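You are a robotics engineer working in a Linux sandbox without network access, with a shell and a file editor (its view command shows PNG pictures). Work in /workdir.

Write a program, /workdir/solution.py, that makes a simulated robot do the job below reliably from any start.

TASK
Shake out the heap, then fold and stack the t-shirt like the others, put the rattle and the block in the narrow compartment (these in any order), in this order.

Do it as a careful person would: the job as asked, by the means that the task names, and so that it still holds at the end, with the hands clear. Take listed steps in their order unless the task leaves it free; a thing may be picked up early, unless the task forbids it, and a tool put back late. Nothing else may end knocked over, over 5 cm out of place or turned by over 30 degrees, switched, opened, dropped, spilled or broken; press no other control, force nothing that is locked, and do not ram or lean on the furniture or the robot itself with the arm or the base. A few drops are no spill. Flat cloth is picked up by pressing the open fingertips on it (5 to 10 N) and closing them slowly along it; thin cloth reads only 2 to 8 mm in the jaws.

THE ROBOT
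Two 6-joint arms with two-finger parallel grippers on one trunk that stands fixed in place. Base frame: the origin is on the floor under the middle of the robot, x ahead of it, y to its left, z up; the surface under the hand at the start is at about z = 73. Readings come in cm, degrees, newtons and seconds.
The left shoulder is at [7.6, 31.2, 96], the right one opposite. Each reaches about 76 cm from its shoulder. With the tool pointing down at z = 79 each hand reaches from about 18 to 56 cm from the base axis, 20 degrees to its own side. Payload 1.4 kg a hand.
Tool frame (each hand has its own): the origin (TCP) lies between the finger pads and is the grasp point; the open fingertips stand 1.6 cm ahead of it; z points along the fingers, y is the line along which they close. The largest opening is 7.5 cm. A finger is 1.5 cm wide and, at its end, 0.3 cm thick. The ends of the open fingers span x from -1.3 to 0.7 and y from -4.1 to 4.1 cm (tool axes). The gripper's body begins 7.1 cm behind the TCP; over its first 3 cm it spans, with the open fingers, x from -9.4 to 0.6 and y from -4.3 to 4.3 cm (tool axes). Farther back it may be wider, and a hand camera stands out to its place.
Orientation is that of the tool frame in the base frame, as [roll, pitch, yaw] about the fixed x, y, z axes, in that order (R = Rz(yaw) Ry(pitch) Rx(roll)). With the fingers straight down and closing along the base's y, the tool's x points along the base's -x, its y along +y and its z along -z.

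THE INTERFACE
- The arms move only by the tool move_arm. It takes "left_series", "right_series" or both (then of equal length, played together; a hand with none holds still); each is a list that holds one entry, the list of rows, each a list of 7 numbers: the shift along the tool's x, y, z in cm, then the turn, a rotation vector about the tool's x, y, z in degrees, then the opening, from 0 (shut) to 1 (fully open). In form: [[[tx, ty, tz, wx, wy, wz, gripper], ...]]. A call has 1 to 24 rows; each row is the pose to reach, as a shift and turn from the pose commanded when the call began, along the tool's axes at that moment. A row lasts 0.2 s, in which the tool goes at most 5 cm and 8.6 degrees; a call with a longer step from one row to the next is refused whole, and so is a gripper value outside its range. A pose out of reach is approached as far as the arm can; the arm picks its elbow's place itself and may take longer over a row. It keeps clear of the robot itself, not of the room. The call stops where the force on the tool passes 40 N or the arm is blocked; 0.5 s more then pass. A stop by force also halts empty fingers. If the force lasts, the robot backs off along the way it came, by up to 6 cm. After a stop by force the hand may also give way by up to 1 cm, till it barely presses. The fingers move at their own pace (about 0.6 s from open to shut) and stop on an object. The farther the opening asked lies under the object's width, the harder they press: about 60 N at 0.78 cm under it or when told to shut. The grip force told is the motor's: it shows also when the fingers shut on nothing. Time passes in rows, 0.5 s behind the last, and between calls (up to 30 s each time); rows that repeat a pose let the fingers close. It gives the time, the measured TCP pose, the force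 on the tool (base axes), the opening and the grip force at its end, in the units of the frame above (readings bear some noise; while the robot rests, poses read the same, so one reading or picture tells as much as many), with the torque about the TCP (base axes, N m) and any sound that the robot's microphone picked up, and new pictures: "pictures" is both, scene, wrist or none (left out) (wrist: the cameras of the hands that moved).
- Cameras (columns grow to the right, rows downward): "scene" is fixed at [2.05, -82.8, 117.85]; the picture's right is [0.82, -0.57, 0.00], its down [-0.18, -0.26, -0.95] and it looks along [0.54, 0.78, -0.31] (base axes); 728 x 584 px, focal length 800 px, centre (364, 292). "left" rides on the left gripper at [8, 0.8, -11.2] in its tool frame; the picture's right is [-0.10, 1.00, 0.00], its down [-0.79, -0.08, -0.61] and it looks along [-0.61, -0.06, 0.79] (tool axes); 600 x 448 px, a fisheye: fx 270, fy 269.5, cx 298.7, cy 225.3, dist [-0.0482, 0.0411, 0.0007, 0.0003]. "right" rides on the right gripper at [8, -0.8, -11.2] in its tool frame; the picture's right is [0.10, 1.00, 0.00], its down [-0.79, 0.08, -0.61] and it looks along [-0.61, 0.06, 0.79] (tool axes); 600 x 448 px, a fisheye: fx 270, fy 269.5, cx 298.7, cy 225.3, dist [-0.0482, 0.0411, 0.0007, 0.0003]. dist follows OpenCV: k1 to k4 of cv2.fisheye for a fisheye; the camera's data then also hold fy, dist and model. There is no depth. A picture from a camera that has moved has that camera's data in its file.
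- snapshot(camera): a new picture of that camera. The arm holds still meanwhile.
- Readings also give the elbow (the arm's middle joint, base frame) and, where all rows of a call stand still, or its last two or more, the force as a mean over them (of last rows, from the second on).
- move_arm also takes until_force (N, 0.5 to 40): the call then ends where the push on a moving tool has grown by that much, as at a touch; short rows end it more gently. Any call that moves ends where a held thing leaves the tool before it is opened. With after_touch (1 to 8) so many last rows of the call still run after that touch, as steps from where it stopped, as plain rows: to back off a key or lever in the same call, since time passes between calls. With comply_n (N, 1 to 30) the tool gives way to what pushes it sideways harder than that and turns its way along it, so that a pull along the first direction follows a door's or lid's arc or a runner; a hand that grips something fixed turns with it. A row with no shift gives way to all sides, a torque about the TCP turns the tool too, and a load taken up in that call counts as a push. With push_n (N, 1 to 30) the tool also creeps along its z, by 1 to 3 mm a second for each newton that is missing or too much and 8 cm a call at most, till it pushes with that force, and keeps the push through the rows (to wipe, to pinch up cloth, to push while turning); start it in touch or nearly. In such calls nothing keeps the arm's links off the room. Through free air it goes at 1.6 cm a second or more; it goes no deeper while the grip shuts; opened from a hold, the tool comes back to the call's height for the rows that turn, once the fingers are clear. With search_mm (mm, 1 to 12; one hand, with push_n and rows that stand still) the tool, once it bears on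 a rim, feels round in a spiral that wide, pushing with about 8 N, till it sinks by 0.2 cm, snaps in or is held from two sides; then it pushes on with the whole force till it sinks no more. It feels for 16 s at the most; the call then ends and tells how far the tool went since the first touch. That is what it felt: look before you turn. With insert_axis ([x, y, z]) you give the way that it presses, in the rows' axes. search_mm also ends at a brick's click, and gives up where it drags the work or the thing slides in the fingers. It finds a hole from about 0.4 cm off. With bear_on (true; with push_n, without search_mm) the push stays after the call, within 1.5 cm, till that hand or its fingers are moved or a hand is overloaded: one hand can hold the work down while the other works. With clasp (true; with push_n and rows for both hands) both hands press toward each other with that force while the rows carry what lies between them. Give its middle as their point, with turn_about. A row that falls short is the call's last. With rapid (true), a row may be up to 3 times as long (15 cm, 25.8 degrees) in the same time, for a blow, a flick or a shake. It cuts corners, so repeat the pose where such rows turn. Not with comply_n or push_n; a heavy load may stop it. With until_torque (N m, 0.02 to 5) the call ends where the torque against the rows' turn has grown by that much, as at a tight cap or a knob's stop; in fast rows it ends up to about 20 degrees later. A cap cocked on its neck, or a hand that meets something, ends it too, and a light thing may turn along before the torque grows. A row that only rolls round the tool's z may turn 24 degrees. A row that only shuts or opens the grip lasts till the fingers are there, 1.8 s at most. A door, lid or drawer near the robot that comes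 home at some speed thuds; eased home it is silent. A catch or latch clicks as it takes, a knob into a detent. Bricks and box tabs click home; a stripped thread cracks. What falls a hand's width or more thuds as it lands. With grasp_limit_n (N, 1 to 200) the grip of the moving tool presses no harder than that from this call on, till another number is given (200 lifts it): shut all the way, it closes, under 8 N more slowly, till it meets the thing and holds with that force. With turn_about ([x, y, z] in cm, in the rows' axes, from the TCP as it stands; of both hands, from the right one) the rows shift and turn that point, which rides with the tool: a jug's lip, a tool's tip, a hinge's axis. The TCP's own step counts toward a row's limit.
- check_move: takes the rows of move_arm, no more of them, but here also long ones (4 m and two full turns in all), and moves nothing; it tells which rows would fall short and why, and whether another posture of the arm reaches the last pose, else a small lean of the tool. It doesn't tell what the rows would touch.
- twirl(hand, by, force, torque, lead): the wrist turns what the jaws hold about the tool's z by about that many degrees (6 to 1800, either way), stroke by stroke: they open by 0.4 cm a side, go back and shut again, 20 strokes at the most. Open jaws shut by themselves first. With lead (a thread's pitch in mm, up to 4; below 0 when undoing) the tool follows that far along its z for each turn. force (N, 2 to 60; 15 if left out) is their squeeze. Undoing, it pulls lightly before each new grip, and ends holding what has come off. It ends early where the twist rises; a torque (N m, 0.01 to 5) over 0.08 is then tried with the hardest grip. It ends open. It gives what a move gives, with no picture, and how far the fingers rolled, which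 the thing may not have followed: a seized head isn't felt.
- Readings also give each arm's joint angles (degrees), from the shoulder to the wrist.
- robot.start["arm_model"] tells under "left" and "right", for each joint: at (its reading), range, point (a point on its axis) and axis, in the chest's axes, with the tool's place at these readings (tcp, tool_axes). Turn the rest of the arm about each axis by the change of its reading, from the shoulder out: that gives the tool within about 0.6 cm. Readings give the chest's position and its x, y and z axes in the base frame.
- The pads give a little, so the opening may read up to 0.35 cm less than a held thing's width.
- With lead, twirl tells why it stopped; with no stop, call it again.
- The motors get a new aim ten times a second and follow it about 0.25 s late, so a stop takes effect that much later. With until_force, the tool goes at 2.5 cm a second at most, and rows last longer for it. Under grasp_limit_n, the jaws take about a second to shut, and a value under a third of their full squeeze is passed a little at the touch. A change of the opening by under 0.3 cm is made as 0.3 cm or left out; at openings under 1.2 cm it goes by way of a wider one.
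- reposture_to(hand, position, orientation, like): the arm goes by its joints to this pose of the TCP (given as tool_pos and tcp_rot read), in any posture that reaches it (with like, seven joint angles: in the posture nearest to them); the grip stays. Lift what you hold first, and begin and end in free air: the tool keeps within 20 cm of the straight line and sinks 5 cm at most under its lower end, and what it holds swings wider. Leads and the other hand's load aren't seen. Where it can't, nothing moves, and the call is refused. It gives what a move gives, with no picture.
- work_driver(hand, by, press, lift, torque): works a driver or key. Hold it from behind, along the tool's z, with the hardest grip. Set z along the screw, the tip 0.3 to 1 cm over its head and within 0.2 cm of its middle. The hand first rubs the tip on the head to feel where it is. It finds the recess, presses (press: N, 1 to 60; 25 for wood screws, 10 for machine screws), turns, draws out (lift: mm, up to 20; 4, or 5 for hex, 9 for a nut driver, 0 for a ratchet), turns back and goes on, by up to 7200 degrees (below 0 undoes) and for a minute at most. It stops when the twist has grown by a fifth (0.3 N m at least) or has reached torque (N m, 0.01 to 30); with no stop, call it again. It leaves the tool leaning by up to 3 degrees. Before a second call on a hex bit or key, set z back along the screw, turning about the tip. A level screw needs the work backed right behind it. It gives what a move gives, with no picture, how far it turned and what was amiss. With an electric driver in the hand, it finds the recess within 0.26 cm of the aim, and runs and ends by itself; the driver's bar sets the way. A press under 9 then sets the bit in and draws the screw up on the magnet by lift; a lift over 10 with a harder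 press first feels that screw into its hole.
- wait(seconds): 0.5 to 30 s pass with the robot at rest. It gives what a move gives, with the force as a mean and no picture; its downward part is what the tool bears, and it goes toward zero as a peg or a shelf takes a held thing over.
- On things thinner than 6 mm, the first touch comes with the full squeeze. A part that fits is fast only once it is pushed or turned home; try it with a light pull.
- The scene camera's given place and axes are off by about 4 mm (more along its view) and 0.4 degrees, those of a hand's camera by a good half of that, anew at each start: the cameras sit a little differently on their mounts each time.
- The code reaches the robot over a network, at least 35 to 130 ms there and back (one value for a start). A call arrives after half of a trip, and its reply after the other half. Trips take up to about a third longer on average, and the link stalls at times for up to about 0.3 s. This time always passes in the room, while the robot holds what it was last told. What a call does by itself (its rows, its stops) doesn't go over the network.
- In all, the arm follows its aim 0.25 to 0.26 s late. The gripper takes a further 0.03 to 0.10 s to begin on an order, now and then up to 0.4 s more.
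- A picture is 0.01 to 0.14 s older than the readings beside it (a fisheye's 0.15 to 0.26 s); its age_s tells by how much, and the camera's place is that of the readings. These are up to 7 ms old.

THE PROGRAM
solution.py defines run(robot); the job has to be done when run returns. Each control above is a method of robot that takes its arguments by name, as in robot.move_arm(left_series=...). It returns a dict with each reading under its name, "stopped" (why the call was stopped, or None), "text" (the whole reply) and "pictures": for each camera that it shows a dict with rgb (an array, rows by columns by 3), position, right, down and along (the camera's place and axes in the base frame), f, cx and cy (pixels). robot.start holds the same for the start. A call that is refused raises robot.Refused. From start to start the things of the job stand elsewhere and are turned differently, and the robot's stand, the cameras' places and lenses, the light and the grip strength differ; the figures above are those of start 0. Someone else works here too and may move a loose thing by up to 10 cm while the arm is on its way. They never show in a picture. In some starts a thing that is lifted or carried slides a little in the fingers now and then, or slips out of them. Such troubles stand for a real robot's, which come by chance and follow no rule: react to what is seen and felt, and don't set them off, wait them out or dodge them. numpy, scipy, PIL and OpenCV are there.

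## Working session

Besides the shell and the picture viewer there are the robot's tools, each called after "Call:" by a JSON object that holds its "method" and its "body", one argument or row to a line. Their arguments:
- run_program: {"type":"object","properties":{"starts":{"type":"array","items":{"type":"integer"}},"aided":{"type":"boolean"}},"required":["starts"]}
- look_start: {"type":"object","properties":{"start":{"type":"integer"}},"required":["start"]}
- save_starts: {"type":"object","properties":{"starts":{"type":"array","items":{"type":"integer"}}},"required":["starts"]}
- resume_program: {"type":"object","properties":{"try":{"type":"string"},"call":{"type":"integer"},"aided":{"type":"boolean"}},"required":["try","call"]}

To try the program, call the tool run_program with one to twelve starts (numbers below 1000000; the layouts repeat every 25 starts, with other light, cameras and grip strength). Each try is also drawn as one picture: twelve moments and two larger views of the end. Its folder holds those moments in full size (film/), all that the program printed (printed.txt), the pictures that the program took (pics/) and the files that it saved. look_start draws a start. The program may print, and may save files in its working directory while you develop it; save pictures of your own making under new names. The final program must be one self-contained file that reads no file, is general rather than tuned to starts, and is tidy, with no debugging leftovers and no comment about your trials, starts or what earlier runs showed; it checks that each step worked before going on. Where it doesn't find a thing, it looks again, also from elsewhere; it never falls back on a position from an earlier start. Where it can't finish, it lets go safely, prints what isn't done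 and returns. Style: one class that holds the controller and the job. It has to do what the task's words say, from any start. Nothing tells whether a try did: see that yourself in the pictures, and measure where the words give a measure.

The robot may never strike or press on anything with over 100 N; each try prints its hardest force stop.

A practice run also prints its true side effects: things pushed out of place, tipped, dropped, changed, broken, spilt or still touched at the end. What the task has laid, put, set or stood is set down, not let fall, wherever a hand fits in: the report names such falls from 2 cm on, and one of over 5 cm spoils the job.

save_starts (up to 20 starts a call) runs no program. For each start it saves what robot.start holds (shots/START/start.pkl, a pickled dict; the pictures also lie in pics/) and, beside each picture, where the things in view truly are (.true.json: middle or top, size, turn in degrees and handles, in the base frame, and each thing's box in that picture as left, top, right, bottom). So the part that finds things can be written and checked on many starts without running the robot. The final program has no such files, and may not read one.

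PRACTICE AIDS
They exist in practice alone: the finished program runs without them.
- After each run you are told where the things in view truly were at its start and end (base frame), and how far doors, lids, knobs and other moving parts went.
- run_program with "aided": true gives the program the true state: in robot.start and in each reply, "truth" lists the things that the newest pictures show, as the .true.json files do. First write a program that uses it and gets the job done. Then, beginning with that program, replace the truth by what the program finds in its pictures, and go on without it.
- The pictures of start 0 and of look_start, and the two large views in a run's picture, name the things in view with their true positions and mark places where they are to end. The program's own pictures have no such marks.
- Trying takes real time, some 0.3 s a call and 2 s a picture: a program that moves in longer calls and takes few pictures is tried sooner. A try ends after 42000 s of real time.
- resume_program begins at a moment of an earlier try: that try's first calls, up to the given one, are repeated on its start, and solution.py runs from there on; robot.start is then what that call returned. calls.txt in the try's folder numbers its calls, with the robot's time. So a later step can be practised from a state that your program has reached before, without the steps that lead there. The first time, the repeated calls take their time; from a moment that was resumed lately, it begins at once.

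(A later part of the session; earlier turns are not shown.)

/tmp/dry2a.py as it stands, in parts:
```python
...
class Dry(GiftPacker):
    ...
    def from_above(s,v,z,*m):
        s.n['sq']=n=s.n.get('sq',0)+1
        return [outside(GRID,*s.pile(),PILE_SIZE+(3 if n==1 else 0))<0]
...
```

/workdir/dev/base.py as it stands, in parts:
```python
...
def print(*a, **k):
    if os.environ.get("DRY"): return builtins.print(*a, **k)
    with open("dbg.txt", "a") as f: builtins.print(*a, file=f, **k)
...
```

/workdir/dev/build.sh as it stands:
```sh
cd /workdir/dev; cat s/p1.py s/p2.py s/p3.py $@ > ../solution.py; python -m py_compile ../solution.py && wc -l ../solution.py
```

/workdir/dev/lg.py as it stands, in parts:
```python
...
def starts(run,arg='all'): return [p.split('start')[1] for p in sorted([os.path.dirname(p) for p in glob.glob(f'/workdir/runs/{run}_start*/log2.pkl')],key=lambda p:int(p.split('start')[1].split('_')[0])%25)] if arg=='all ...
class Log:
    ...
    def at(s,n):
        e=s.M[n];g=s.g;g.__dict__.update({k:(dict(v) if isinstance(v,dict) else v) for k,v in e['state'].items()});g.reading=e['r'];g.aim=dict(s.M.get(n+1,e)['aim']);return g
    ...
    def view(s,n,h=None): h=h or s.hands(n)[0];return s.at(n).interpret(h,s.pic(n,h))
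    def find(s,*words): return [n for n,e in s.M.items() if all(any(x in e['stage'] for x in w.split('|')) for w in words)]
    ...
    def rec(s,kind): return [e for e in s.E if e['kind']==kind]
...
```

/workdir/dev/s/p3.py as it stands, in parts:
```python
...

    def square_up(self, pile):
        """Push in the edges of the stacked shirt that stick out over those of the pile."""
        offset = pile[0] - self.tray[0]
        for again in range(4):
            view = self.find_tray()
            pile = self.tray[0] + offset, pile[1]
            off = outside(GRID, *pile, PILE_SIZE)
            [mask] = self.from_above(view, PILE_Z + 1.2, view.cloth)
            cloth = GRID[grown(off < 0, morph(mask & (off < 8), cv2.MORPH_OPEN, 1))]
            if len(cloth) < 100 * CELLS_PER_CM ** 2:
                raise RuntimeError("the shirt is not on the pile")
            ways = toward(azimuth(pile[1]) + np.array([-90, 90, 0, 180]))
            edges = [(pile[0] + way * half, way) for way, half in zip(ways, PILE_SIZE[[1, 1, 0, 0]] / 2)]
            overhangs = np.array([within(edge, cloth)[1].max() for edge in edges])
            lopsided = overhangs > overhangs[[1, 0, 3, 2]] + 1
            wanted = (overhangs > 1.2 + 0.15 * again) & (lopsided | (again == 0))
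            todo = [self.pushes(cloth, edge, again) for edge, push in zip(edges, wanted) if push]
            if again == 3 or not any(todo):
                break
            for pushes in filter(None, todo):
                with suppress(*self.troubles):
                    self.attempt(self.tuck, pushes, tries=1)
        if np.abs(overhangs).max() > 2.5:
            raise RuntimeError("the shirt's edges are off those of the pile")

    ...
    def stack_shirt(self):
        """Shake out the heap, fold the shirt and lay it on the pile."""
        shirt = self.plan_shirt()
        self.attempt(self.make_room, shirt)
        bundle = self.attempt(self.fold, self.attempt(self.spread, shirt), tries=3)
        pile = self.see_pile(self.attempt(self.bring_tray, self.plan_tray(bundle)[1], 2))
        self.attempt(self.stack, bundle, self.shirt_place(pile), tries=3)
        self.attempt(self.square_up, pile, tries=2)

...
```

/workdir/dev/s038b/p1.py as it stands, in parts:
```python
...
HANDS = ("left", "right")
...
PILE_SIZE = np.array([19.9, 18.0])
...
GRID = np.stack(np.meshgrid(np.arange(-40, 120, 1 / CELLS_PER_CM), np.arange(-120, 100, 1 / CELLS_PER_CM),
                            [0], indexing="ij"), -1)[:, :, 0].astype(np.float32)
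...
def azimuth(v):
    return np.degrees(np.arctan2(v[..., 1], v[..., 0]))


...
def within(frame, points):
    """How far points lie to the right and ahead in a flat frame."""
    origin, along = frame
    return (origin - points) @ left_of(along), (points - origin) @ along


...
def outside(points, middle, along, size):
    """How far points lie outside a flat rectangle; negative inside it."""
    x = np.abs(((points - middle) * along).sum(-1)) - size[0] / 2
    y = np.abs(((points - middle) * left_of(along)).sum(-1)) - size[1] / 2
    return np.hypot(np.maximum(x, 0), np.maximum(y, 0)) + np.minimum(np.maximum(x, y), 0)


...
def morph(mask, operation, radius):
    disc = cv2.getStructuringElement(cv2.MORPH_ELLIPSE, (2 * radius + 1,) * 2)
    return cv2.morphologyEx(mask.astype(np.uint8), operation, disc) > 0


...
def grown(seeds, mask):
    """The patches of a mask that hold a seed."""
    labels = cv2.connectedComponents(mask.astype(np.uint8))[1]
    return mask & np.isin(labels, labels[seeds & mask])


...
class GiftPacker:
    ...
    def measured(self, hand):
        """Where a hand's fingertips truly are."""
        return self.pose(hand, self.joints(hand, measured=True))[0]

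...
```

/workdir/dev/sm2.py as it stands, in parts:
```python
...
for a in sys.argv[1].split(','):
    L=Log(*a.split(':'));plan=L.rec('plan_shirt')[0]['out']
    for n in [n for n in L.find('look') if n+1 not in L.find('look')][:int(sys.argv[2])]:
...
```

```bash
cd /workdir/dev; export OMP_NUM_THREADS=1; cat > bias.py <<'E'
from lg import *
out=[]
for run in sys.argv[1].split(','):
  for s in starts(run):
    try:
        L=Log(run,s);plan=L.rec('plan_shirt')[0]['out'];pile=L.rec('see_pile')[-1]['out'];tgt=L.rec('stack')[-1]['args'][1];size=[e for e in L.rec('axis') if 'stack' in e['stage']][-1]['out'][1]
        N=L.find('square_up','look');N=[n for n in N if n+1 not in N];ns=L.find('stack','settle')[-1];g=L.at(ns);H=[within(tgt,g.measured(h)) for h in HANDS];row=[]
        for n in (N[0],N[-1]):
            v=L.view(n);g=L.at(n);b=outside(GRID,*pile,PILE_SIZE);m=grown(b<0,morph(g.from_above(v,79.0,v.cloth)[0]&(b<8),cv2.MORPH_OPEN,1));x,y=within(tgt,GRID[m])
            row+=[-x.min()-9,x.max()-9,-y.min()-9.95,y.max()-9.95]
        out.append((run,s,azimuth(plan[1])%360,size,np.array(row),np.ravel(H),len(N)))
    except Exception as e: print(run,s,repr(e)[:50])
pickle.dump(out,open(sys.argv[2],'wb'))
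E
python bias.py 032,038 /tmp/b1.pkl & python bias.py 033,034 /tmp/b2.pkl; wait; python - <<'E'
from lg import *
D=pickle.load(open('/tmp/b1.pkl','rb'))+pickle.load(open('/tmp/b2.pkl','rb'))
for name,S in (('turned',[d for d in D if d[2]>200]),('straight',[d for d in D if d[2]<200])):
    R=np.array([np.r_[d[3],d[4],d[5]] for d in S]);print(name,len(S),'size | first L R F C | last | hands x y x y');print(R.mean(0));print(R.std(0));print(R.min(0));print(R.max(0))
for d in sorted(D,key=lambda d:d[4][7])[:8]: print(d[0],d[1],int(d[1])%25,round(d[2]),round(d[3],1),d[4],d[5],d[6])
E
```

```text
038 459 IndexError('list index out of range')
turned 22 size | first L R F C | last | hands x y x y
[19.9  0.4  0.7 -0.1  0.3  0.5  0.3  0.   0.1 -5.2 -4.8  5.7 -4.9]
[1.  0.9 1.  0.8 0.9 0.5 0.6 0.8 0.5 0.6 0.1 0.9 0.2]
[17.4 -2.2 -1.1 -1.5 -1.9 -0.9 -1.1 -1.5 -0.7 -6.4 -5.   3.6 -5.3]
[21.5  1.7  2.3  1.9  2.5  1.5  1.5  2.   1.4 -3.8 -4.6  7.9 -4.7]
straight 23 size | first L R F C | last | hands x y x y
[20.2 -0.   0.1 -0.2  0.3 -0.   0.  -0.1  0.1 -5.3 -4.9  4.3 -5. ]
[0.6 0.7 1.  0.6 0.7 0.6 0.8 0.7 0.6 0.6 0.1 0.4 0.2]
[19.1 -1.7 -2.  -1.5 -1.3 -1.4 -2.  -1.5 -1.5 -6.4 -5.2  3.6 -5.3]
[21.1  1.4  2.4  0.9  1.2  1.1  1.4  1.2  0.9 -4.4 -4.6  5.1 -4.7]
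033 202 2 180 20.6 [ 0.2  1.9  0.9 -1.3  0.7  0.8  1.2 -1.5] [-6.  -5.2  5.1 -5. ] 2
034 161 11 175 20.4 [ 1.4  0.7  0.2 -1.1  0.9  0.7  0.3 -1.1] [-6.3 -5.2  5.  -5.1] 2
033 151 1 170 19.8 [ 1.1  0.3  0.8 -0.9  1.1  0.3  0.8 -0.9] [-6.2 -4.9  4.2 -4.7] 1
032 143 18 180 19.7 [ 0.  -0.3  0.7 -0.7  0.  -0.3  0.7 -0.7] [-5.  -4.9  4.2 -4.8] 1
032 140 15 225 20.6 [ 0.4  1.5 -0.3 -0.6  0.8  0.7 -0.2 -0.7] [-4.5 -4.9  6.7 -4.7] 2
038 444 19 225 18.0 [ 0.   0.5 -0.8  0.9  0.2  0.3  0.  -0.6] [-5.1 -4.7  5.4 -4.9] 2
032 135 10 225 19.6 [-0.1  0.9  0.1 -0.6 -0.1  0.9  0.1 -0.6] [-4.5 -5.   5.4 -4.8] 1
034 168 18 180 19.1 [-0.7 -1.  -0.  -0.5 -0.7 -1.  -0.  -0.5] [-4.4 -5.   3.8 -5.3] 1
```

```bash
cd /workdir/dev; export OMP_NUM_THREADS=1; bash build.sh; cp ../solution.py final_041.py; cp -r s s041; md5sum ../solution.py; awk 'length>120' ../solution.py | wc -l; python -m pyflakes ../solution.py 2>&1 | head; grep -n "open(\|truth\|pickle\|start [0-9]\|layout" ../solution.py | head; diff final_035.py ../solution.py | grep -c '^[<>]'; diff final_035.py ../solution.py | head -190; python dry2.py "[9]" | cut -c1-160
```

```text
1726 ../solution.py
b6e3a8c345b7f8d6ca4c9e93820ad55f  ../solution.py
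0
python3.13: No module named pyflakes
109
158a159,166
> def overlap(one, other):
>     """How far two flat rectangles (middle, direction, size) reach into each other; negative if they are apart."""
>     axes = np.broadcast_arrays(one[1], left_of(one[1]), other[1], left_of(other[1]))
>     halves = np.r_[one[2][:2], other[2][:2]] / 2
>     return np.min([sum(half * np.abs((side * axis).sum(-1)) for side, half in zip(axes, halves))
>                    - np.abs(((one[0] - other[0]) * axis).sum(-1)) for axis in axes], 0)
> 
> 
1085c1093
<         """Take a badly laid shirt by its outermost ends, to shake it out once more."""
---
>         """Take a badly laid shirt by its outermost ends on the table, to shake it out once more."""
1086a1095,1096
>         along = self.face_hem(cloth, shirt)[1]
>         cloth = cloth[(outside(cloth, *self.table, TABLE_SIZE) < 0) & (cloth @ along > np.median(cloth @ along) - 3)]
1088c1098
<             out = spot((0, shirt[1]), 0.97 * SIDE[hand], 0.26, 0)
---
>             out = spot((0, along), 0.97 * SIDE[hand], 0.26, 0)
1122a1133,1140
>     def face_hem(cloth, shirt):
>         """The shirt's frame, turned square to its hem if the outline shows that as a long straight edge."""
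>         ways = toward(azimuth(shirt[1]) + np.arange(-36, 37, 2))
>         ahead = cloth @ ways.T
>         widths = (ahead < ahead.min(0) + 3).sum(0) / (3 * CELLS_PER_CM ** 2)
>         return shirt[0], ways[widths.argmax()] if widths.max() > 22 else shirt[1]
> 
>     @staticmethod
1173c1191
<             shirt = self.align(cloth, shirt, range(3, 19))
---
>             shirt = self.align(cloth, self.face_hem(cloth, shirt), range(3, 19))
1181c1199
<     def spread(self, shirt):
---
>     def spread(self, planned):
1183,1184c1201,1202
<         self.shake_out(self.pick_sleeves(shirt) if self.heap is None else self.pick_heap(), shirt)
<         return self.smooth(shirt)
---
>         self.shake_out(self.pick_heap() if self.heap is not None else self.pick_sleeves(planned), planned)
>         return self.smooth(planned)
1372,1381c1390,1393
<     def clear_of_beam(self, tray, leeway, swivels=(0,)):
<         """A place within leeway of the given one at which the stack stays best clear of the robot's beam."""
<         radius, angle, swivel = combinations(np.linspace(0, leeway, 8), range(0, 360, 15), swivels)
<         moved = tray[0] + radius[:, None] * toward(angle), toward(azimuth(tray[1]) + swivel)
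<         stack = perimeter(corners(spot(moved, 0, PILE_IN_TRAY), moved[1], PILE_SIZE), 40)
<         shift = self.tray_shift(moved, tray)
<         cost = (shift + shift ** 2 / (leeway + 1) + 1e4 * (shift > leeway + 0.01) + 0.15 * np.abs(swivel)
<                 + 3 * (np.maximum(1 - outside(stack, *BEAM_OUTLINE), 0) ** 2).sum(0)
<                 + 40 * np.maximum(1.2 - self.from_wall(corners(*moved, TRAY_SIZE)).min(0), 0))
<         return moved[0][cost.argmin()], moved[1][cost.argmin()]
---
>     @staticmethod
>     def under_beam(tray):
>         """How far the pile in a tray lies under the robot's beam, which is too low for the shirt on top of it."""
>         return overlap((spot(tray, 0, PILE_IN_TRAY), tray[1], PILE_SIZE), BEAM_OUTLINE)
1384,1385c1396,1397
<     def tray_shift(tray, other):
<         """How far the tray's middle, or the pile in it, lies from where it does at another place."""
---
>     def displacement(tray, other):
>         """How far apart two places of the tray are, by its middle or by the pile in it, whichever is more."""
1387a1400,1422
>     def clear_of_beam(self, tray, leeway, swivel=0):
>         """A place for the tray, within a leeway and a swivel of the given one, that keeps the pile off the beam."""
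>         share, angle, twist = combinations(np.linspace(0, 1, 25), range(0, 360, 10),
>                                            np.linspace(-1, 1, 19) if swivel else [0])
>         moved = tray[0] + leeway * share[:, None] * toward(angle), toward(azimuth(tray[1]) + swivel * twist)
>         shift = self.displacement(moved, tray)
>         cost = (2 * shift + 0.15 * swivel * np.abs(twist) + 2.5 * leeway * share ** 6 + 0.4 * swivel * twist ** 6
>                 + 15 * np.maximum(self.under_beam(moved) + 1, 0) ** 2
>                 + 40 * np.maximum(1.2 - self.from_wall(corners(*moved, TRAY_SIZE)).min(0), 0))
>         best = np.argmin(np.where(shift < leeway + 0.01, cost, np.inf))
>         return moved[0][best], moved[1][best]
> 
>     def plan_return(self):
>         """Where the tray is to end, and where it would have to for the shirt to lie squarely on the pile."""
>         goal = self.clear_of_beam(self.home, 4.4, 27.5)
>         return goal, self.clear_of_beam(goal, 1.4, 5) if self.under_beam(goal) > 0 else goal
> 
>     def shirt_place(self, pile):
>         """Where on the pile the shirt is to lie: a little off it, if that is needed to clear the beam."""
>         goal, wanted = self.plan_return()
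>         right, ahead = within((spot(goal, 0, PILE_IN_TRAY), goal[1]), spot(wanted, 0, PILE_IN_TRAY))
>         return spot(pile, right, ahead), turn("z", azimuth(wanted[1]) - azimuth(goal[1])) @ pile[1]
> 
1389,1392c1424,1432
<         """Places of the tray on a way that bends round the robot's beam."""
<         shift, swivel = goal[0] - start[0], wrap(azimuth(goal[1]) - azimuth(start[1]))
<         return [self.clear_of_beam((start[0] + shift * t, toward(azimuth(start[1]) + swivel * t)),
<                                    length(shift) * t * (1 - t) * 1.5) for t in np.linspace(0, 1, 6)]
---
>         """Places of the tray on a way that bends round the robot's beam, with the detour in turn that suits it best."""
>         shift, swivel, paths = goal[0] - start[0], wrap(azimuth(goal[1]) - azimuth(start[1])), []
>         times = np.linspace(0, 1, 4 + int(length(shift) / 4))
>         for detour in np.array([0, -1, 1, -2, 2]) * length(shift):
>             path = [self.clear_of_beam((start[0] + shift * t, toward(azimuth(start[1]) + swivel * t + detour * bow)),
>                                        1.5 * length(shift) * bow) for t, bow in zip(times, times * (1 - times))]
>             between = [((a[0] + b[0]) / 2, unit(a[1] + b[1])) for a, b in zip(path, path[1:])]
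>             paths.append((max(0, *map(self.under_beam, path + between)) + 0.012 * abs(detour), path))
>         return min(paths, key=lambda path: path[0])[1]
1420,1421c1460,1461
<                 self.trace([{"right": (tip, turn("z", swivel * t) @ rot)}
<                             for tip, t in zip(tips[1:], np.arange(1, 6) / 5)], 2)
---
>                 turns = turn("z", [azimuth(along) - azimuth(path[0][1]) for _, along in path])
>                 self.trace([{"right": pose} for pose in zip(tips[1:], turns[1:] @ rot)], 2)
1429c1469,1470
<         """Slide the tray till it is seen to stand at the goal. Returns the last view of it."""
---
>         """Slide the tray till it is seen at the goal, aiming off by small misses that recur. Returns the last view."""
>         aim = goal
1432c1473
<                 self.slide_tray(goal)
---
>                 self.slide_tray(aim)
1434c1475,1477
<             if max(length(self.tray[0] - goal[0]), 15 * length(self.tray[1] - goal[1])) < tolerance * (1 + slides / 5):
---
>             shift, swivel = goal[0] - self.tray[0], goal[1] - self.tray[1]
>             miss = max(length(shift), 15 * length(swivel))
>             if miss < tolerance * (1 + slides / 5):
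1435a1479,1480
>             if slides > 1 and miss < 1.5:
>                 aim = aim[0] + 0.8 * shift, unit(aim[1] + 0.8 * swivel)
1647c1692
<         bundle = self.attempt(self.fold, self.attempt(self.spread, shirt, tries=3), tries=3)
---
>         bundle = self.attempt(self.fold, self.attempt(self.spread, shirt), tries=3)
1649c1694
<         self.attempt(self.stack, bundle, pile, tries=3)
---
>         self.attempt(self.stack, bundle, self.shirt_place(pile), tries=3)
1658,1660c1703,1705
<         goal = self.clear_of_beam(self.home, 3.3, range(-21, 22, 3))
<         self.attempt(self.bring_tray, goal, min(1.3, 4 - self.tray_shift(goal, self.home)), tries=2)
<         if self.stacked and outside(perimeter(corners(*self.pile(), PILE_SIZE), 80), *BEAM_OUTLINE).min() < -1.5:
---
>         goal, wanted = self.plan_return()
>         self.attempt(self.bring_tray, goal, min(1.3, 4.75 - self.displacement(goal, self.home)), tries=2)
>         if self.stacked and self.under_beam(wanted) > 1.5:
Not done: keeping the shirt clear of the robot (the tray's place lies under its beam).
9 a 220 T 401+23 toys 5 fold=5/10,g5.4 stack=0/5,g5.5 lay=0:42/0:17 
```

Call:
{"method": "run_program", "body": {
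  "starts": [600,601,602,603,604,605,606,607,608,609,610,611]
}}

```text
start 600: the program ran to its end; ended at 418 s after 227 calls; force stops 0; side effects: none; picture: runs/041_start600/film.png
truly, at the start (base frame, cm): green baby t-shirt middle [44.4, 3.1, 75.3], its own corners (two of the hem, then the upper outer ends) [[35.4, 2.1, 73.2], [41.7, -4.5, 74.5], [49.0, -6.2, 74.1], [41.9, 13.6, 73.1]], the middle of its top edge [54.7, -1.3, 74.5], 24% lying open; rattle middle [42.5, 17.4, 74.6], turned -37.0 degrees; narrow compartment top [62.3, -28.6, 73.6], turned -84.0 degrees; block middle [57.9, 27.3, 74.9], turned 166.0 degrees; folded baby t-shirt middle [44.7, -30.8, 76.6], turned -83.0 degrees; folded baby t-shirt middle [45.2, -29.9, 74.6], turned -86.0 degrees; wooden gift tray middle [49.5, -29.9, 74.3], turned -84.0 degrees
truly, at the end (base frame, cm): green baby t-shirt middle [44.0, -30.6, 79.0], its own corners (two of the hem, then the upper outer ends) [[53.0, -29.0, 78.6], [51.6, -33.3, 78.9], [48.5, -25.0, 79.6], [43.2, -30.3, 78.2]], the middle of its top edge [53.5, -30.2, 78.4], 26% lying open; rattle middle [61.5, -32.7, 75.2], turned -84.0 degrees; narrow compartment top [61.5, -28.2, 73.6], turned -84.0 degrees; block middle [61.1, -22.0, 75.5], turned 96.0 degrees; folded baby t-shirt middle [43.9, -30.4, 76.6], turned -83.0 degrees
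truly, parts that move: light switch rocker turns from -7 (shut) to 7 (open) degrees: -7 at the start, -7 to -7 on the way, -7 at the end

start 601: the program ran to its end; ended at 442 s after 232 calls; force stops 0; side effects: none; picture: runs/041_start601/film.png
truly, at the start (base frame, cm): green baby t-shirt middle [53.4, -0.4, 75.3], its own corners (two of the hem, then the upper outer ends) [[45.0, -3.9, 73.2], [52.9, -8.5, 74.5], [60.4, -8.2, 74.1], [48.2, 9.0, 73.1]], the middle of its top edge [64.5, -1.9, 74.5], 24% lying open; rattle middle [51.9, 24.1, 74.6], turned 118.0 degrees; narrow compartment top [67.8, -37.7, 73.6], turned -106.0 degrees; block middle [43.0, 34.8, 74.9], turned -144.0 degrees; folded baby t-shirt middle [50.7, -33.2, 76.6], turned -105.0 degrees; folded baby t-shirt middle [51.0, -32.8, 74.6], turned -108.0 degrees
truly, at the end (base frame, cm): green baby t-shirt middle [49.3, -33.1, 79.1], its own corners (two of the hem, then the upper outer ends) [[56.4, -34.0, 78.7], [52.9, -34.9, 79.3], [56.4, -34.7, 78.7], [47.7, -35.0, 78.3]], the middle of its top edge [59.9, -35.5, 77.5], 29% lying open; rattle middle [66.3, -41.7, 75.2], turned -103.0 degrees; narrow compartment top [67.2, -37.4, 73.6], turned -105.0 degrees; block middle [69.0, -31.4, 75.5], turned 135.0 degrees; folded baby t-shirt middle [50.0, -33.2, 76.6], turned -104.0 degrees; folded baby t-shirt middle [50.4, -32.9, 74.6], turned -106.0 degrees; wooden gift tray middle [54.8, -34.1, 74.3], turned -105.0 degrees
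truly, parts that move: light switch rocker turns from -7 (shut) to 7 (open) degrees: -7 at the start, -7 to -7 on the way, -7 at the end

start 602: the program ran to its end; ended at 476 s after 237 calls; force stops 0; side effects: none; picture: runs/041_start602/film.png
truly, at the start (base frame, cm): green baby t-shirt middle [39.7, -12.9, 75.3], its own corners (two of the hem, then the upper outer ends) [[30.6, -12.1, 73.2], [35.5, -19.8, 74.5], [42.3, -23.0, 74.1], [39.4, -2.2, 73.1]], the middle of its top edge [48.9, -19.4, 74.5], 24% lying open; rattle middle [43.2, 22.1, 74.6], turned -107.0 degrees; narrow compartment top [50.3, -52.3, 73.6], turned -85.0 degrees; block middle [32.3, 22.9, 74.9], turned 173.0 degrees; folded baby t-shirt middle [32.7, -54.1, 76.6], turned -84.0 degrees; folded baby t-shirt middle [33.2, -53.3, 74.6], turned -87.0 degrees
truly, at the end (base frame, cm): green baby t-shirt middle [30.7, -54.8, 79.2], its own corners (two of the hem, then the upper outer ends) [[37.1, -54.4, 78.0], [33.4, -55.8, 78.2], [36.2, -48.8, 79.7], [30.9, -50.1, 79.0]], the middle of its top edge [41.6, -54.9, 77.8], 27% lying open; rattle middle [50.7, -57.8, 75.2], turned -86.0 degrees; narrow compartment top [50.6, -52.9, 73.6], turned -86.0 degrees; block middle [49.9, -47.4, 75.5], turned 94.0 degrees; folded baby t-shirt middle [33.1, -54.4, 76.6], turned -84.0 degrees; light switch rocker middle [68.6, 32.0, 114.3], turned to -7.0 degrees (shut -7.0, open 7.0)
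truly, parts that move: light switch rocker turns from -7 (shut) to 7 (open) degrees: -7 at the start, -7 to -7 on the way, -7 at the end; door lever turns from 0 (shut) to 40 (open) degrees: -0 at the start, -0 to -0 on the way, -0 at the end

start 603: the program ran to its end; ended at 381 s after 206 calls; force stops 0; side effects: none; picture: runs/041_start603/film.png
truly, at the start (base frame, cm): green baby t-shirt middle [30.7, -10.5, 75.3], its own corners (two of the hem, then the upper outer ends) [[21.6, -10.7, 73.2], [27.3, -17.8, 74.5], [34.4, -20.2, 74.1], [29.3, 0.1, 73.1]], the middle of its top edge [40.6, -15.9, 74.5], 24% lying open; rattle middle [40.9, 24.5, 74.6], turned 109.0 degrees; narrow compartment top [55.1, -43.7, 73.6], turned -85.0 degrees; block middle [29.3, 21.2, 74.9], turned 170.0 degrees; folded baby t-shirt middle [37.4, -45.6, 76.6], turned -84.0 degrees; folded baby t-shirt middle [37.9, -44.8, 74.6], turned -86.0 degrees; wooden gift tray middle [42.2, -44.8, 74.3], turned -85.0 degrees
truly, at the end (base frame, cm): green baby t-shirt middle [35.5, -45.7, 79.1], its own corners (two of the hem, then the upper outer ends) [[42.9, -42.1, 78.5], [39.5, -47.0, 78.2], [40.8, -41.9, 79.1], [36.4, -46.1, 78.1]], the middle of its top edge [46.4, -45.0, 77.8], 30% lying open; rattle middle [54.5, -47.8, 75.2], turned -85.0 degrees; narrow compartment top [55.0, -43.7, 73.6], turned -86.0 degrees; block middle [53.9, -37.7, 75.5], turned -175.0 degrees; folded baby t-shirt middle [37.3, -45.4, 76.6], turned -85.0 degrees; folded baby t-shirt middle [37.9, -44.6, 74.6], turned -87.0 degrees; wooden gift tray middle [42.2, -44.6, 74.3], turned -86.0 degrees; light switch rocker middle [68.6, 32.0, 114.3], turned to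 -7.0 degrees (shut -7.0, open 7.0)
truly, parts that move: light switch rocker turns from -7 (shut) to 7 (open) degrees: -7 at the start, -7 to -7 on the way, -7 at the end

start 604: the program ran to its end; ended at 417 s after 206 calls; force stops 0; side effects: none; picture: runs/041_start604/film.png
truly, at the start (base frame, cm): green baby t-shirt middle [35.3, -29.8, 75.3], its own corners (two of the hem, then the upper outer ends) [[26.6, -27.1, 73.2], [29.8, -35.7, 74.5], [35.8, -40.2, 74.1], [37.2, -19.2, 73.1]], the middle of its top edge [43.0, -38.0, 74.5], 24% lying open; rattle middle [70.5, -25.7, 74.6], turned -153.0 degrees; narrow compartment top [28.3, -63.4, 73.6], turned -127.0 degrees; block middle [71.0, 4.4, 74.9], turned -92.0 degrees; folded baby t-shirt middle [14.0, -53.0, 76.6], turned -126.0 degrees; folded baby t-shirt middle [14.9, -52.7, 74.6], turned -128.0 degrees; wooden gift tray middle [18.1, -55.7, 74.3], turned -127.0 degrees
truly, at the end (base frame, cm): green baby t-shirt middle [12.4, -57.0, 78.9], its own corners (two of the hem, then the upper outer ends) [[22.4, -48.1, 76.3], [17.7, -63.8, 78.7], [17.9, -58.4, 78.6], [12.4, -51.1, 79.3]], the middle of its top edge [21.9, -59.1, 77.8], 30% lying open; rattle middle [30.2, -65.9, 75.2], turned 73.0 degrees; narrow compartment top [31.3, -62.3, 73.6], turned -108.0 degrees; block middle [33.2, -56.0, 75.5], turned 164.0 degrees; folded baby t-shirt middle [14.3, -56.5, 76.6], turned -104.0 degrees; folded baby t-shirt middle [14.9, -56.7, 74.6], turned -109.0 degrees; wooden gift tray middle [19.0, -58.4, 74.3], turned -108.0 degrees
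truly, parts that move: light switch rocker turns from -7 (shut) to 7 (open) degrees: -7 at the start, -7 to -7 on the way, -7 at the end

start 605: the program ran to its end; ended at 435 s after 239 calls; force stops 0; side effects: none; picture: runs/041_start605/film.png
truly, at the start (base frame, cm): green baby t-shirt middle [48.0, -10.4, 75.3], its own corners (two of the hem, then the upper outer ends) [[39.3, -12.9, 73.2], [46.7, -18.3, 74.5], [54.1, -18.8, 74.1], [43.9, -0.5, 73.1]], the middle of its top edge [58.9, -13.0, 74.5], 24% lying open; rattle middle [55.7, 19.3, 74.6], turned -28.0 degrees; narrow compartment top [65.6, -50.7, 73.6], turned -101.0 degrees; block middle [40.2, 23.3, 74.9], turned 59.0 degrees
truly, at the end (base frame, cm): green baby t-shirt middle [47.9, -46.1, 79.0], its own corners (two of the hem, then the upper outer ends) [[56.2, -45.4, 79.2], [54.4, -50.0, 78.5], [53.4, -42.8, 79.5], [50.3, -46.3, 78.2]], the middle of its top edge [57.3, -48.4, 77.8], 28% lying open; rattle middle [64.4, -54.5, 75.2], turned 79.0 degrees; narrow compartment top [65.3, -50.1, 73.6], turned -101.0 degrees; block middle [66.6, -44.1, 75.5], turned 3.0 degrees
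truly, parts that move: light switch rocker turns from -7 (shut) to 7 (open) degrees: -7 at the start, -7 to -7 on the way, -7 at the end

start 606: the program ran to its end; ended at 460 s after 241 calls; force stops 0; side effects: none; picture: runs/041_start606/film.png
truly, at the start (base frame, cm): green baby t-shirt middle [41.0, -31.5, 75.3], its own corners (two of the hem, then the upper outer ends) [[33.8, -25.9, 73.2], [33.7, -35.0, 74.5], [37.7, -41.3, 74.1], [46.6, -22.3, 73.1]], the middle of its top edge [45.2, -41.9, 74.5], 24% lying open; rattle middle [58.0, 2.8, 74.6], turned -12.0 degrees; narrow compartment top [24.0, -61.8, 73.6], turned -144.0 degrees; block middle [43.2, -11.3, 74.9], turned -13.0 degrees; folded baby t-shirt middle [13.3, -47.6, 76.6], turned -143.0 degrees; folded baby t-shirt middle [13.9, -47.7, 74.6], turned -145.0 degrees; wooden gift tray middle [16.5, -51.3, 74.3], turned -144.0 degrees
truly, at the end (base frame, cm): green baby t-shirt middle [16.1, -51.8, 78.9], its own corners (two of the hem, then the upper outer ends) [[17.5, -58.8, 78.6], [14.9, -58.2, 79.6], [20.4, -55.7, 79.8], [16.9, -54.1, 78.4]], the middle of its top edge [17.9, -60.8, 78.1], 28% lying open; rattle middle [16.4, -68.4, 75.2], turned -167.0 degrees; narrow compartment top [20.2, -68.3, 73.6], turned -168.0 degrees; block middle [26.0, -65.7, 75.5], turned -61.0 degrees; folded baby t-shirt middle [15.8, -51.0, 76.6], turned -167.0 degrees; folded baby t-shirt middle [16.5, -50.8, 74.6], turned -169.0 degrees; wooden gift tray middle [17.4, -55.7, 74.3], turned -168.0 degrees
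truly, parts that move: light switch rocker turns from -7 (shut) to 7 (open) degrees: -7 at the start, -7 to -7 on the way, -7 at the end
Not done: keeping the shirt clear of the robot (the tray's place lies under its beam).

start 607: the program ran to its end; ended at 435 s after 244 calls; force stops 0; side effects: none; picture: runs/041_start607/film.png
truly, at the start (base frame, cm): green baby t-shirt middle [41.3, -3.2, 75.3], its own corners (two of the hem, then the upper outer ends) [[32.3, -4.2, 73.2], [38.6, -10.8, 74.5], [45.9, -12.5, 74.1], [38.9, 7.3, 73.1]], the middle of its top edge [51.6, -7.6, 74.4], 24% lying open; rattle middle [31.7, 32.6, 74.6], turned 120.0 degrees; narrow compartment top [61.8, -35.4, 73.6], turned -92.0 degrees; block middle [43.2, 16.3, 74.9], turned -137.0 degrees; folded baby t-shirt middle [44.0, -35.2, 76.6], turned -91.0 degrees; folded baby t-shirt middle [44.6, -34.7, 74.6], turned -93.0 degrees; wooden gift tray middle [48.9, -35.0, 74.3], turned -92.0 degrees
truly, at the end (base frame, cm): green baby t-shirt middle [43.2, -35.1, 78.9], its own corners (two of the hem, then the upper outer ends) [[50.3, -35.7, 78.6], [46.5, -35.0, 78.6], [49.3, -31.8, 79.5], [44.8, -38.1, 78.5]], the middle of its top edge [53.2, -35.5, 77.7], 28% lying open; rattle middle [60.9, -40.0, 75.2], turned 87.0 degrees; narrow compartment top [61.2, -35.6, 73.6], turned -94.0 degrees; block middle [61.6, -29.9, 75.5], turned -168.0 degrees; folded baby t-shirt middle [43.5, -34.9, 76.6], turned -92.0 degrees
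truly, parts that move: light switch rocker turns from -7 (shut) to 7 (open) degrees: -7 at the start, -7 to -7 on the way, -7 at the end

start 608: the program ran to its end; ended at 443 s after 220 calls; force stops 0; side effects: none; picture: runs/041_start608/film.png
truly, at the start (base frame, cm): green baby t-shirt middle [33.4, -42.1, 75.3], its own corners (two of the hem, then the upper outer ends) [[24.5, -40.2, 73.2], [28.4, -48.4, 74.5], [34.8, -52.4, 74.1], [34.4, -31.4, 73.1]], the middle of its top edge [41.8, -49.6, 74.5], 24% lying open; rattle middle [57.6, -0.3, 74.6], turned 117.0 degrees; narrow compartment top [23.4, -70.6, 73.6], turned -144.0 degrees; block middle [55.5, -15.6, 74.9], turned 109.0 degrees; folded baby t-shirt middle [12.6, -56.5, 76.6], turned -143.0 degrees; folded baby t-shirt middle [13.2, -56.6, 74.6], turned -145.0 degrees; wooden gift tray middle [15.8, -60.2, 74.3], turned -144.0 degrees
truly, at the end (base frame, cm): green baby t-shirt middle [50.8, -14.1, 73.5], its own corners (two of the hem, then the upper outer ends) [[54.1, -38.0, 74.4], [58.0, -13.2, 73.2], [35.5, 0.5, 72.5], [68.2, -20.1, 74.0]], the middle of its top edge [56.6, -0.8, 73.2], 66% lying open; rattle middle [20.9, -74.6, 75.2], turned -143.0 degrees; narrow compartment top [23.6, -72.5, 73.6], turned -143.0 degrees; block middle [28.7, -68.8, 75.5], turned 37.0 degrees; folded baby t-shirt middle [12.7, -58.5, 76.6], turned -142.0 degrees; folded baby t-shirt middle [13.3, -58.6, 74.6], turned -145.0 degrees; wooden gift tray middle [15.9, -62.2, 74.3], turned -143.0 degrees
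truly, parts that move: light switch rocker turns from -7 (shut) to 7 (open) degrees: -7 at the start, -7 to -7 on the way, -7 at the end
Trouble in spread: the shirt did not fall open.
Trouble in spread: the shirt does not lie open.
Trouble in spread: the shirt does not lie open.
Trouble in spread: the shirt does not lie open.
Not done: folding and stacking the shirt neatly (the shirt does not lie open).

start 609: the program ran to its end; ended at 415 s after 234 calls; force stops 0; side effects: baby tee is still touched; picture: runs/041_start609/film.png
truly, at the start (base frame, cm): green baby t-shirt middle [49.6, -5.7, 75.3], its own corners (two of the hem, then the upper outer ends) [[43.4, 1.0, 73.2], [41.9, -8.0, 74.5], [44.8, -14.9, 74.1], [56.6, 2.4, 73.1]], the middle of its top edge [52.1, -16.7, 74.5], 24% lying open; rattle middle [67.6, 14.9, 74.6], turned -97.0 degrees; narrow compartment top [30.0, -47.1, 73.6], turned -138.0 degrees; block middle [51.2, 21.8, 74.9], turned 148.0 degrees; folded baby t-shirt middle [18.0, -34.1, 76.6], turned -137.0 degrees; folded baby t-shirt middle [18.7, -34.1, 74.6], turned -140.0 degrees; wooden gift tray middle [21.5, -37.5, 74.3], turned -138.0 degrees
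truly, at the end (base frame, cm): green baby t-shirt middle [23.8, -34.9, 79.0], its own corners (two of the hem, then the upper outer ends) [[24.6, -40.0, 78.6], [21.6, -42.0, 78.9], [27.2, -40.5, 79.8], [22.7, -38.8, 78.2]], the middle of its top edge [25.5, -44.0, 77.7], 28% lying open; rattle middle [24.6, -53.3, 75.2], turned 15.0 degrees; narrow compartment top [27.7, -51.7, 73.6], turned -165.0 degrees; block middle [34.1, -50.8, 75.5], turned 30.0 degrees; folded baby t-shirt middle [22.7, -34.7, 76.6], turned -164.0 degrees; folded baby t-shirt middle [23.1, -34.6, 74.6], turned -166.0 degrees; wooden gift tray middle [24.3, -39.3, 74.3], turned -165.0 degrees
truly, parts that move: light switch rocker turns from -7 (shut) to 7 (open) degrees: -7 at the start, -7 to -7 on the way, -7 at the end
Not done: keeping the shirt clear of the robot (the tray's place lies under its beam).

start 610: the program ran to its end; ended at 423 s after 206 calls; force stops 0; side effects: none; picture: runs/041_start610/film.png
truly, at the start (base frame, cm): green baby t-shirt middle [42.3, -37.8, 75.3], its own corners (two of the hem, then the upper outer ends) [[34.8, -32.6, 73.2], [35.3, -41.8, 74.5], [39.6, -47.9, 74.1], [47.4, -28.3, 73.1]], the middle of its top edge [47.1, -48.0, 74.5], 24% lying open; rattle middle [62.8, -11.0, 74.6], turned -171.0 degrees; narrow compartment top [31.7, -71.7, 73.6], turned -131.0 degrees; block middle [44.6, -7.8, 74.9], turned 160.0 degrees; folded baby t-shirt middle [18.0, -60.4, 76.6], turned -130.0 degrees; folded baby t-shirt middle [18.9, -60.3, 74.6], turned -132.0 degrees; wooden gift tray middle [21.9, -63.3, 74.3], turned -131.0 degrees
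truly, at the end (base frame, cm): green baby t-shirt middle [17.6, -59.1, 78.8], its own corners (two of the hem, then the upper outer ends) [[25.4, -62.5, 79.5], [18.6, -66.7, 78.5], [21.8, -63.2, 79.1], [22.0, -62.0, 78.2]], the middle of its top edge [25.5, -65.3, 78.1], 31% lying open; rattle middle [29.8, -73.9, 75.2], turned 49.0 degrees; narrow compartment top [31.8, -71.2, 73.6], turned -132.0 degrees; block middle [36.0, -66.3, 75.5], turned 48.0 degrees; folded baby t-shirt middle [19.0, -58.6, 76.6], turned -128.0 degrees
truly, parts that move: light switch rocker turns from -7 (shut) to 7 (open) degrees: -7 at the start, -7 to -7 on the way, -7 at the end

start 611: the program ran to its end; ended at 434 s after 236 calls; force stops 0; side effects: none; picture: runs/041_start611/film.png
truly, at the start (base frame, cm): green baby t-shirt middle [39.4, 13.1, 75.3], its own corners (two of the hem, then the upper outer ends) [[31.3, 9.0, 73.2], [39.6, 5.1, 74.5], [47.0, 6.0, 74.1], [33.4, 22.1, 73.1]], the middle of its top edge [50.6, 12.6, 74.5], 24% lying open; rattle middle [31.0, 39.5, 74.6], turned -40.0 degrees; narrow compartment top [58.3, -25.9, 73.6], turned -84.0 degrees; block middle [54.8, 29.7, 74.9], turned 136.0 degrees; folded baby t-shirt middle [40.7, -28.1, 76.6], turned -83.0 degrees; folded baby t-shirt middle [41.2, -27.2, 74.6], turned -86.0 degrees; wooden gift tray middle [45.5, -27.2, 74.3], turned -84.0 degrees
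truly, at the end (base frame, cm): green baby t-shirt middle [40.0, -28.1, 79.0], its own corners (two of the hem, then the upper outer ends) [[45.1, -26.9, 78.6], [47.2, -30.3, 78.6], [46.1, -27.0, 79.2], [45.2, -29.9, 79.1]], the middle of its top edge [49.4, -27.7, 77.8], 28% lying open; rattle middle [58.0, -30.3, 75.2], turned 96.0 degrees; narrow compartment top [57.9, -25.7, 73.6], turned -84.0 degrees; block middle [57.6, -19.8, 75.5], turned 112.0 degrees; folded baby t-shirt middle [40.3, -28.1, 76.6], turned -82.0 degrees
truly, parts that move: light switch rocker turns from -7 (shut) to 7 (open) degrees: -7 at the start, -7 to -7 on the way, -7 at the end
```

```bash
cd /workdir/dev; md5sum ../solution.py final_041.py; export OMP_NUM_THREADS=1; python judge.py 041
```

```text
b6e3a8c345b7f8d6ca4c9e93820ad55f  ../solution.py
b6e3a8c345b7f8d6ca4c9e93820ad55f  final_041.py
600 size 17.6x19.4 edges [-0.4  0.1 -1.3  0.8] out 0.6 slant 4 | size 17.6x19.5 edges [-0.5  0.1 -1.2  0.8] out 0.7 slant 4
601 size 19.1x20.4 edges [-0.4  1.5  0.2  0.3] out 1.3 slant 4 | size 19.1x20.6 edges [-0.2  1.4  0.   0.7] out 1.2 slant 3
602 size 17.5x20.7 edges [-0.8  0.3  1.1 -0.3] out 0.6 slant 3 | size 17.6x20.6 edges [-0.9  0.5  1.3 -0.7] out 0.7 slant 23
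603 size 19.0x21.1 edges [0.4 0.6 0.7 0.5] out 1.0 slant 4 | size 19.0x20.8 edges [0.3 0.8 0.7 0.2] out 1.1 slant 14
604 size 20.9x19.9 edges [ 1.9  0.9  1.3 -1.3] out 1.2 slant 4 | size 21.2x20.3 edges [ 2.1  1.1  1.3 -1. ] out 1.1 slant 5
605 size 17.8x19.5 edges [ 0.2 -0.4 -0.9  0.5] out 0.5 slant 4 | size 17.9x18.9 edges [ 0.4 -0.5 -1.  -0.1] out 0.6 slant 20
606 size 18.7x19.0 edges [ 0.4  0.3 -1.5  0.6] out 0.8 slant 5 | size 18.8x18.7 edges [ 0.5  0.3 -1.8  0.6] out 0.7 slant 4
607 size 18.3x19.8 edges [-0.2  0.4 -0.7  0.6] out 0.8 slant 3 | size 18.2x19.8 edges [-0.1  0.3 -0.7  0.6] out 0.6 slant 3
608 ValueError('zero-size array to reduction | ValueError('zero-size array to reduction
609 size 18.9x20.3 edges [ 0.5  0.4 -0.5  0.9] out 2.6 slant 6 | size 18.8x20.3 edges [ 0.5  0.3 -0.5  0.9] out 2.5 slant 7
610 size 20.4x20.6 edges [ 1.4  1.   0.8 -0.1] out 1.1 slant 4 | size 20.4x20.1 edges [ 1.4  1.   0.6 -0.4] out 1.0 slant 21
611 size 19.1x19.8 edges [ 0.4  0.7 -0.  -0. ] out 0.7 slant 4 | size 19.2x19.9 edges [ 0.4  0.8  0.  -0. ] out 0.7 slant 3
```

View /tmp/v.png

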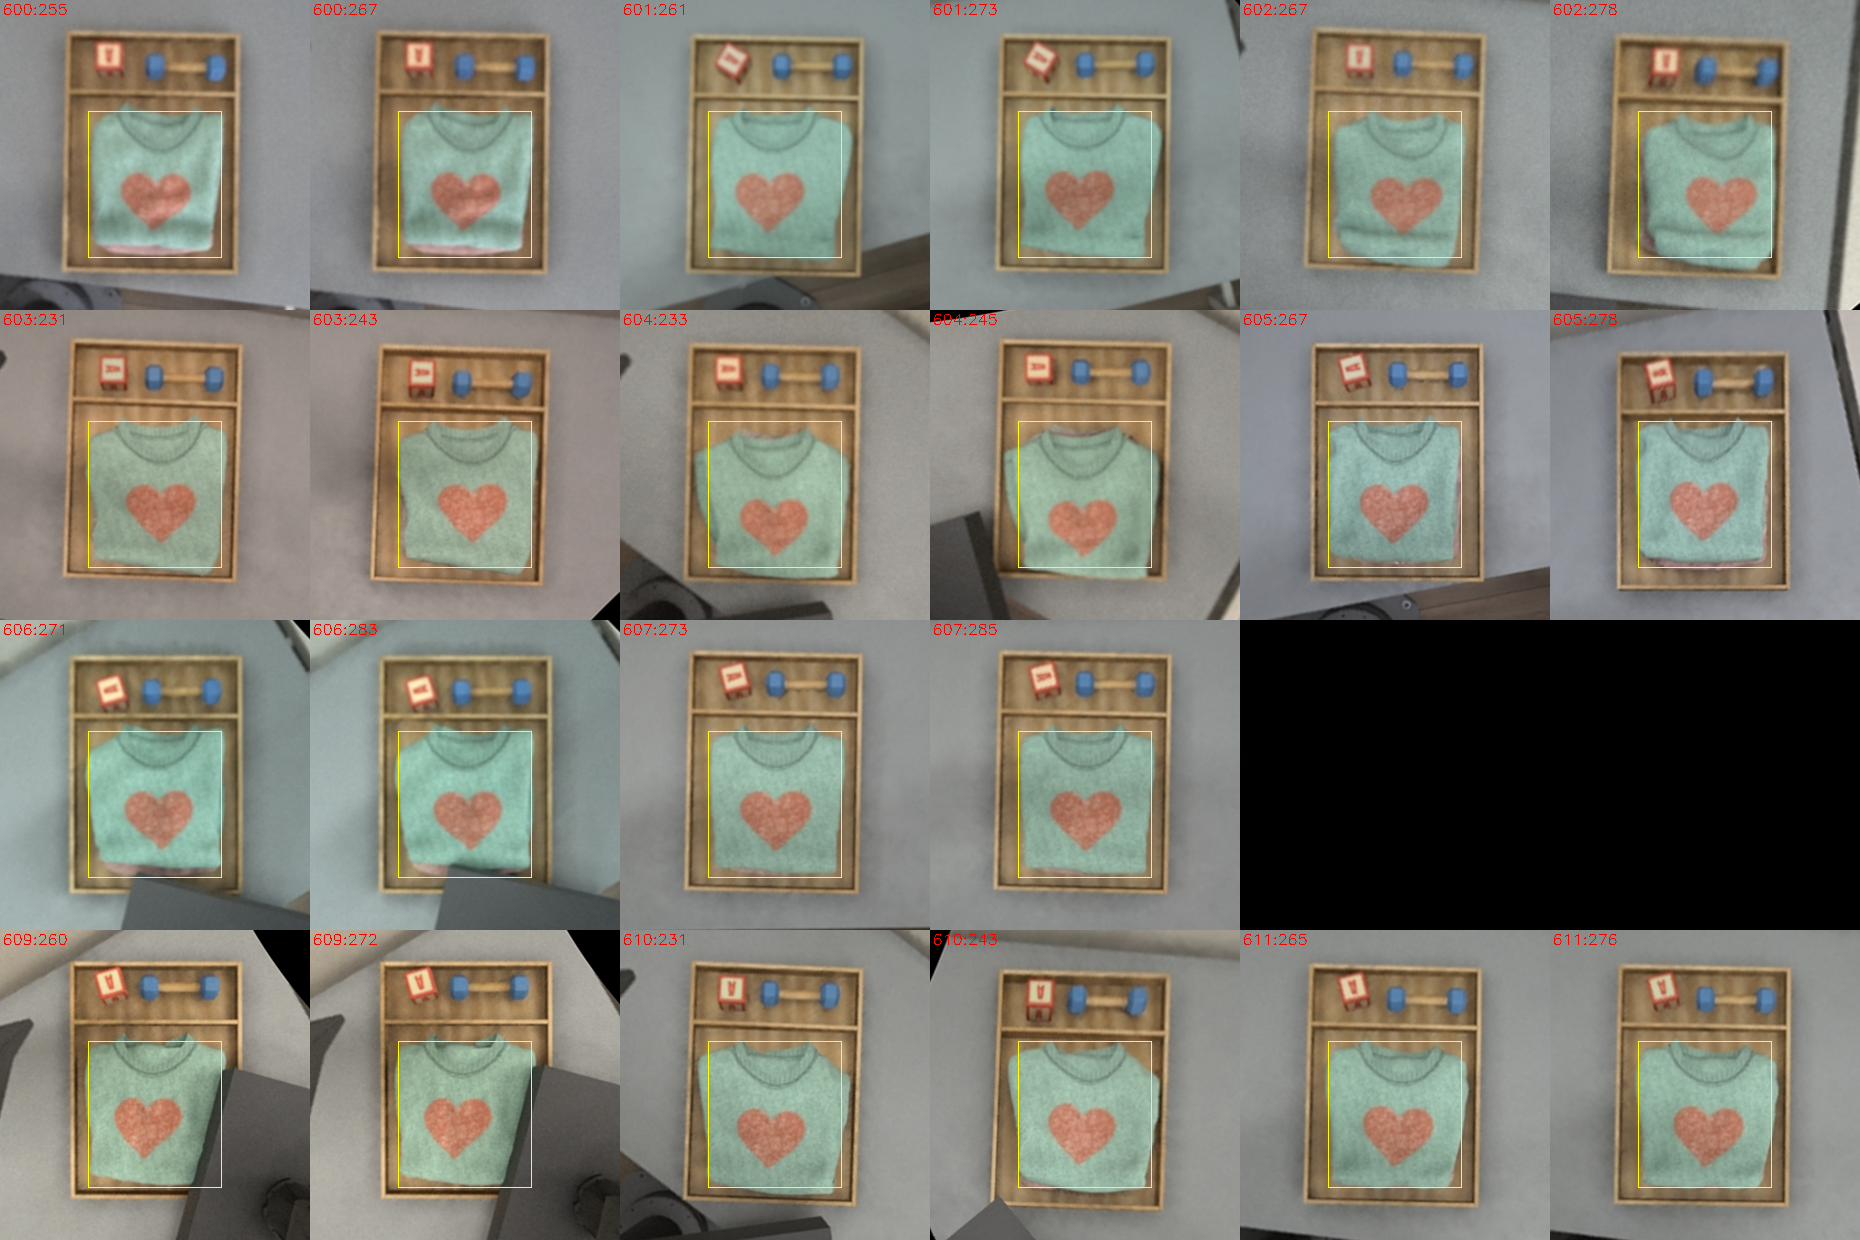

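```bash
cd /workdir/dev; cat seq.py | head -40; ls ../runs/041_start608/pics | grep png | tr '\n' ' '; echo; ls ../runs/041_start608/film; sed -n 1,110p ../runs/041_start608/calls.txt | awk '{printf "%s:%s ",$1,$2}'
```

```text
from lg import *
rows=[]
for a in sys.argv[1:]:
  L=Log(*a.split(':'));plan=L.rec('plan_shirt')[0]['out']
  N=[n for n in L.find('look') if any(k in L.M[n]['stage'] for k in ('smooth','fold','stack','pick_sleeves'))]
  for n,m in zip(N,N[1:]+[999]):
    st=L.M[n]['stage']
    if m==n+1: continue
    im,P=L.top(n,(spot(plan,0,19),plan[1]),73.8,28,380);cv2.putText(im,st[0],(2,30),0,.5,(255,0,0),1)
    for e in L.rec('pinch'):
        if n<e['n']<m:
            for h,g in e['args'][0].items(): cv2.circle(im,P(g[0]),4,(255,0,0),1);cv2.putText(im,'%.2f'%L.M[e['n']]['r'][h+'_grip_width'],P(g[0]),0,.4,(0,0,255),1)
    for e in L.rec('turn_over'):
        if n<e['n']<m:
            for h,g in e['args'][1].items(): cv2.circle(im,P(g),3,(255,255,0),-1)
    rows.append(im)
grid(rows,5)
000_left.png 000_right.png 000_scene.png 002_left.png 002_right.png 005_left.png 005_right.png 007_left.png 007_right.png 010_right.png 012_right.png 015_left.png 018_right.png 040_right.png 062_right.png 074_right.png 096_right.png 101_right.png 115_right.png 129_right.png 135_right.png 148_right.png 162_right.png 167_right.png 180_right.png 193_right.png 203_right.png 205_right.png 223_right.png 226_right.png 244_right.png 246_right.png 257_right.png 
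00_0s.png
01_25s.png
02_53s.png
03_78s.png
04_103s.png
05_125s.png
06_163s.png
07_197s.png
08_252s.png
09_300s.png
10_377s.png
11_443s.png
1:2.0 2:2.9 3:5.3 4:6.1 5:8.0 6:8.8 7:15.6 8:16.4 9:19.5 10:20.3 11:25.4 12:26.3 13:33.8 14:34.6 15:36.0 16:36.9 17:38.5 18:40.1 19:41.5 20:46.9 21:48.0 22:48.8 23:50.1 24:51.0 25:51.8 26:52.7 27:53.6 28:55.1 29:56.8 30:63.1 31:64.6 32:65.5 33:67.0 34:67.8 35:69.5 36:70.8 37:72.3 38:78.0 39:79.7 40:80.5 41:81.4 42:82.7 43:83.6 44:84.4 45:85.3 46:86.1 47:87.2 48:88.9 49:92.2 50:93.0 51:97.5 52:99.8 53:101.0 54:102.7 55:103.7 56:105.4 57:106.5 58:110.9 59:111.8 60:117.3 61:119.6 62:121.7 63:122.7 64:125.0 65:126.2 66:127.7 67:129.9 68:131.0 69:137.0 70:138.9 71:144.5 72:145.6 73:147.1 74:148.2 75:152.2 76:153.1 77:154.2 78:155.1 79:156.2 80:157.6 81:158.4 82:162.8 83:165.0 84:166.2 85:170.0 86:171.9 87:177.2 88:178.3 89:179.8 90:180.9 91:184.5 92:185.4 93:190.3 94:192.6 95:193.7 96:197.4 97:199.9 98:203.8 99:206.1 100:209.0 101:210.7 102:212.0 103:216.5 104:217.3 105:218.4 106:219.3 107:220.4 108:221.8 109:222.6 110:227.9 
```

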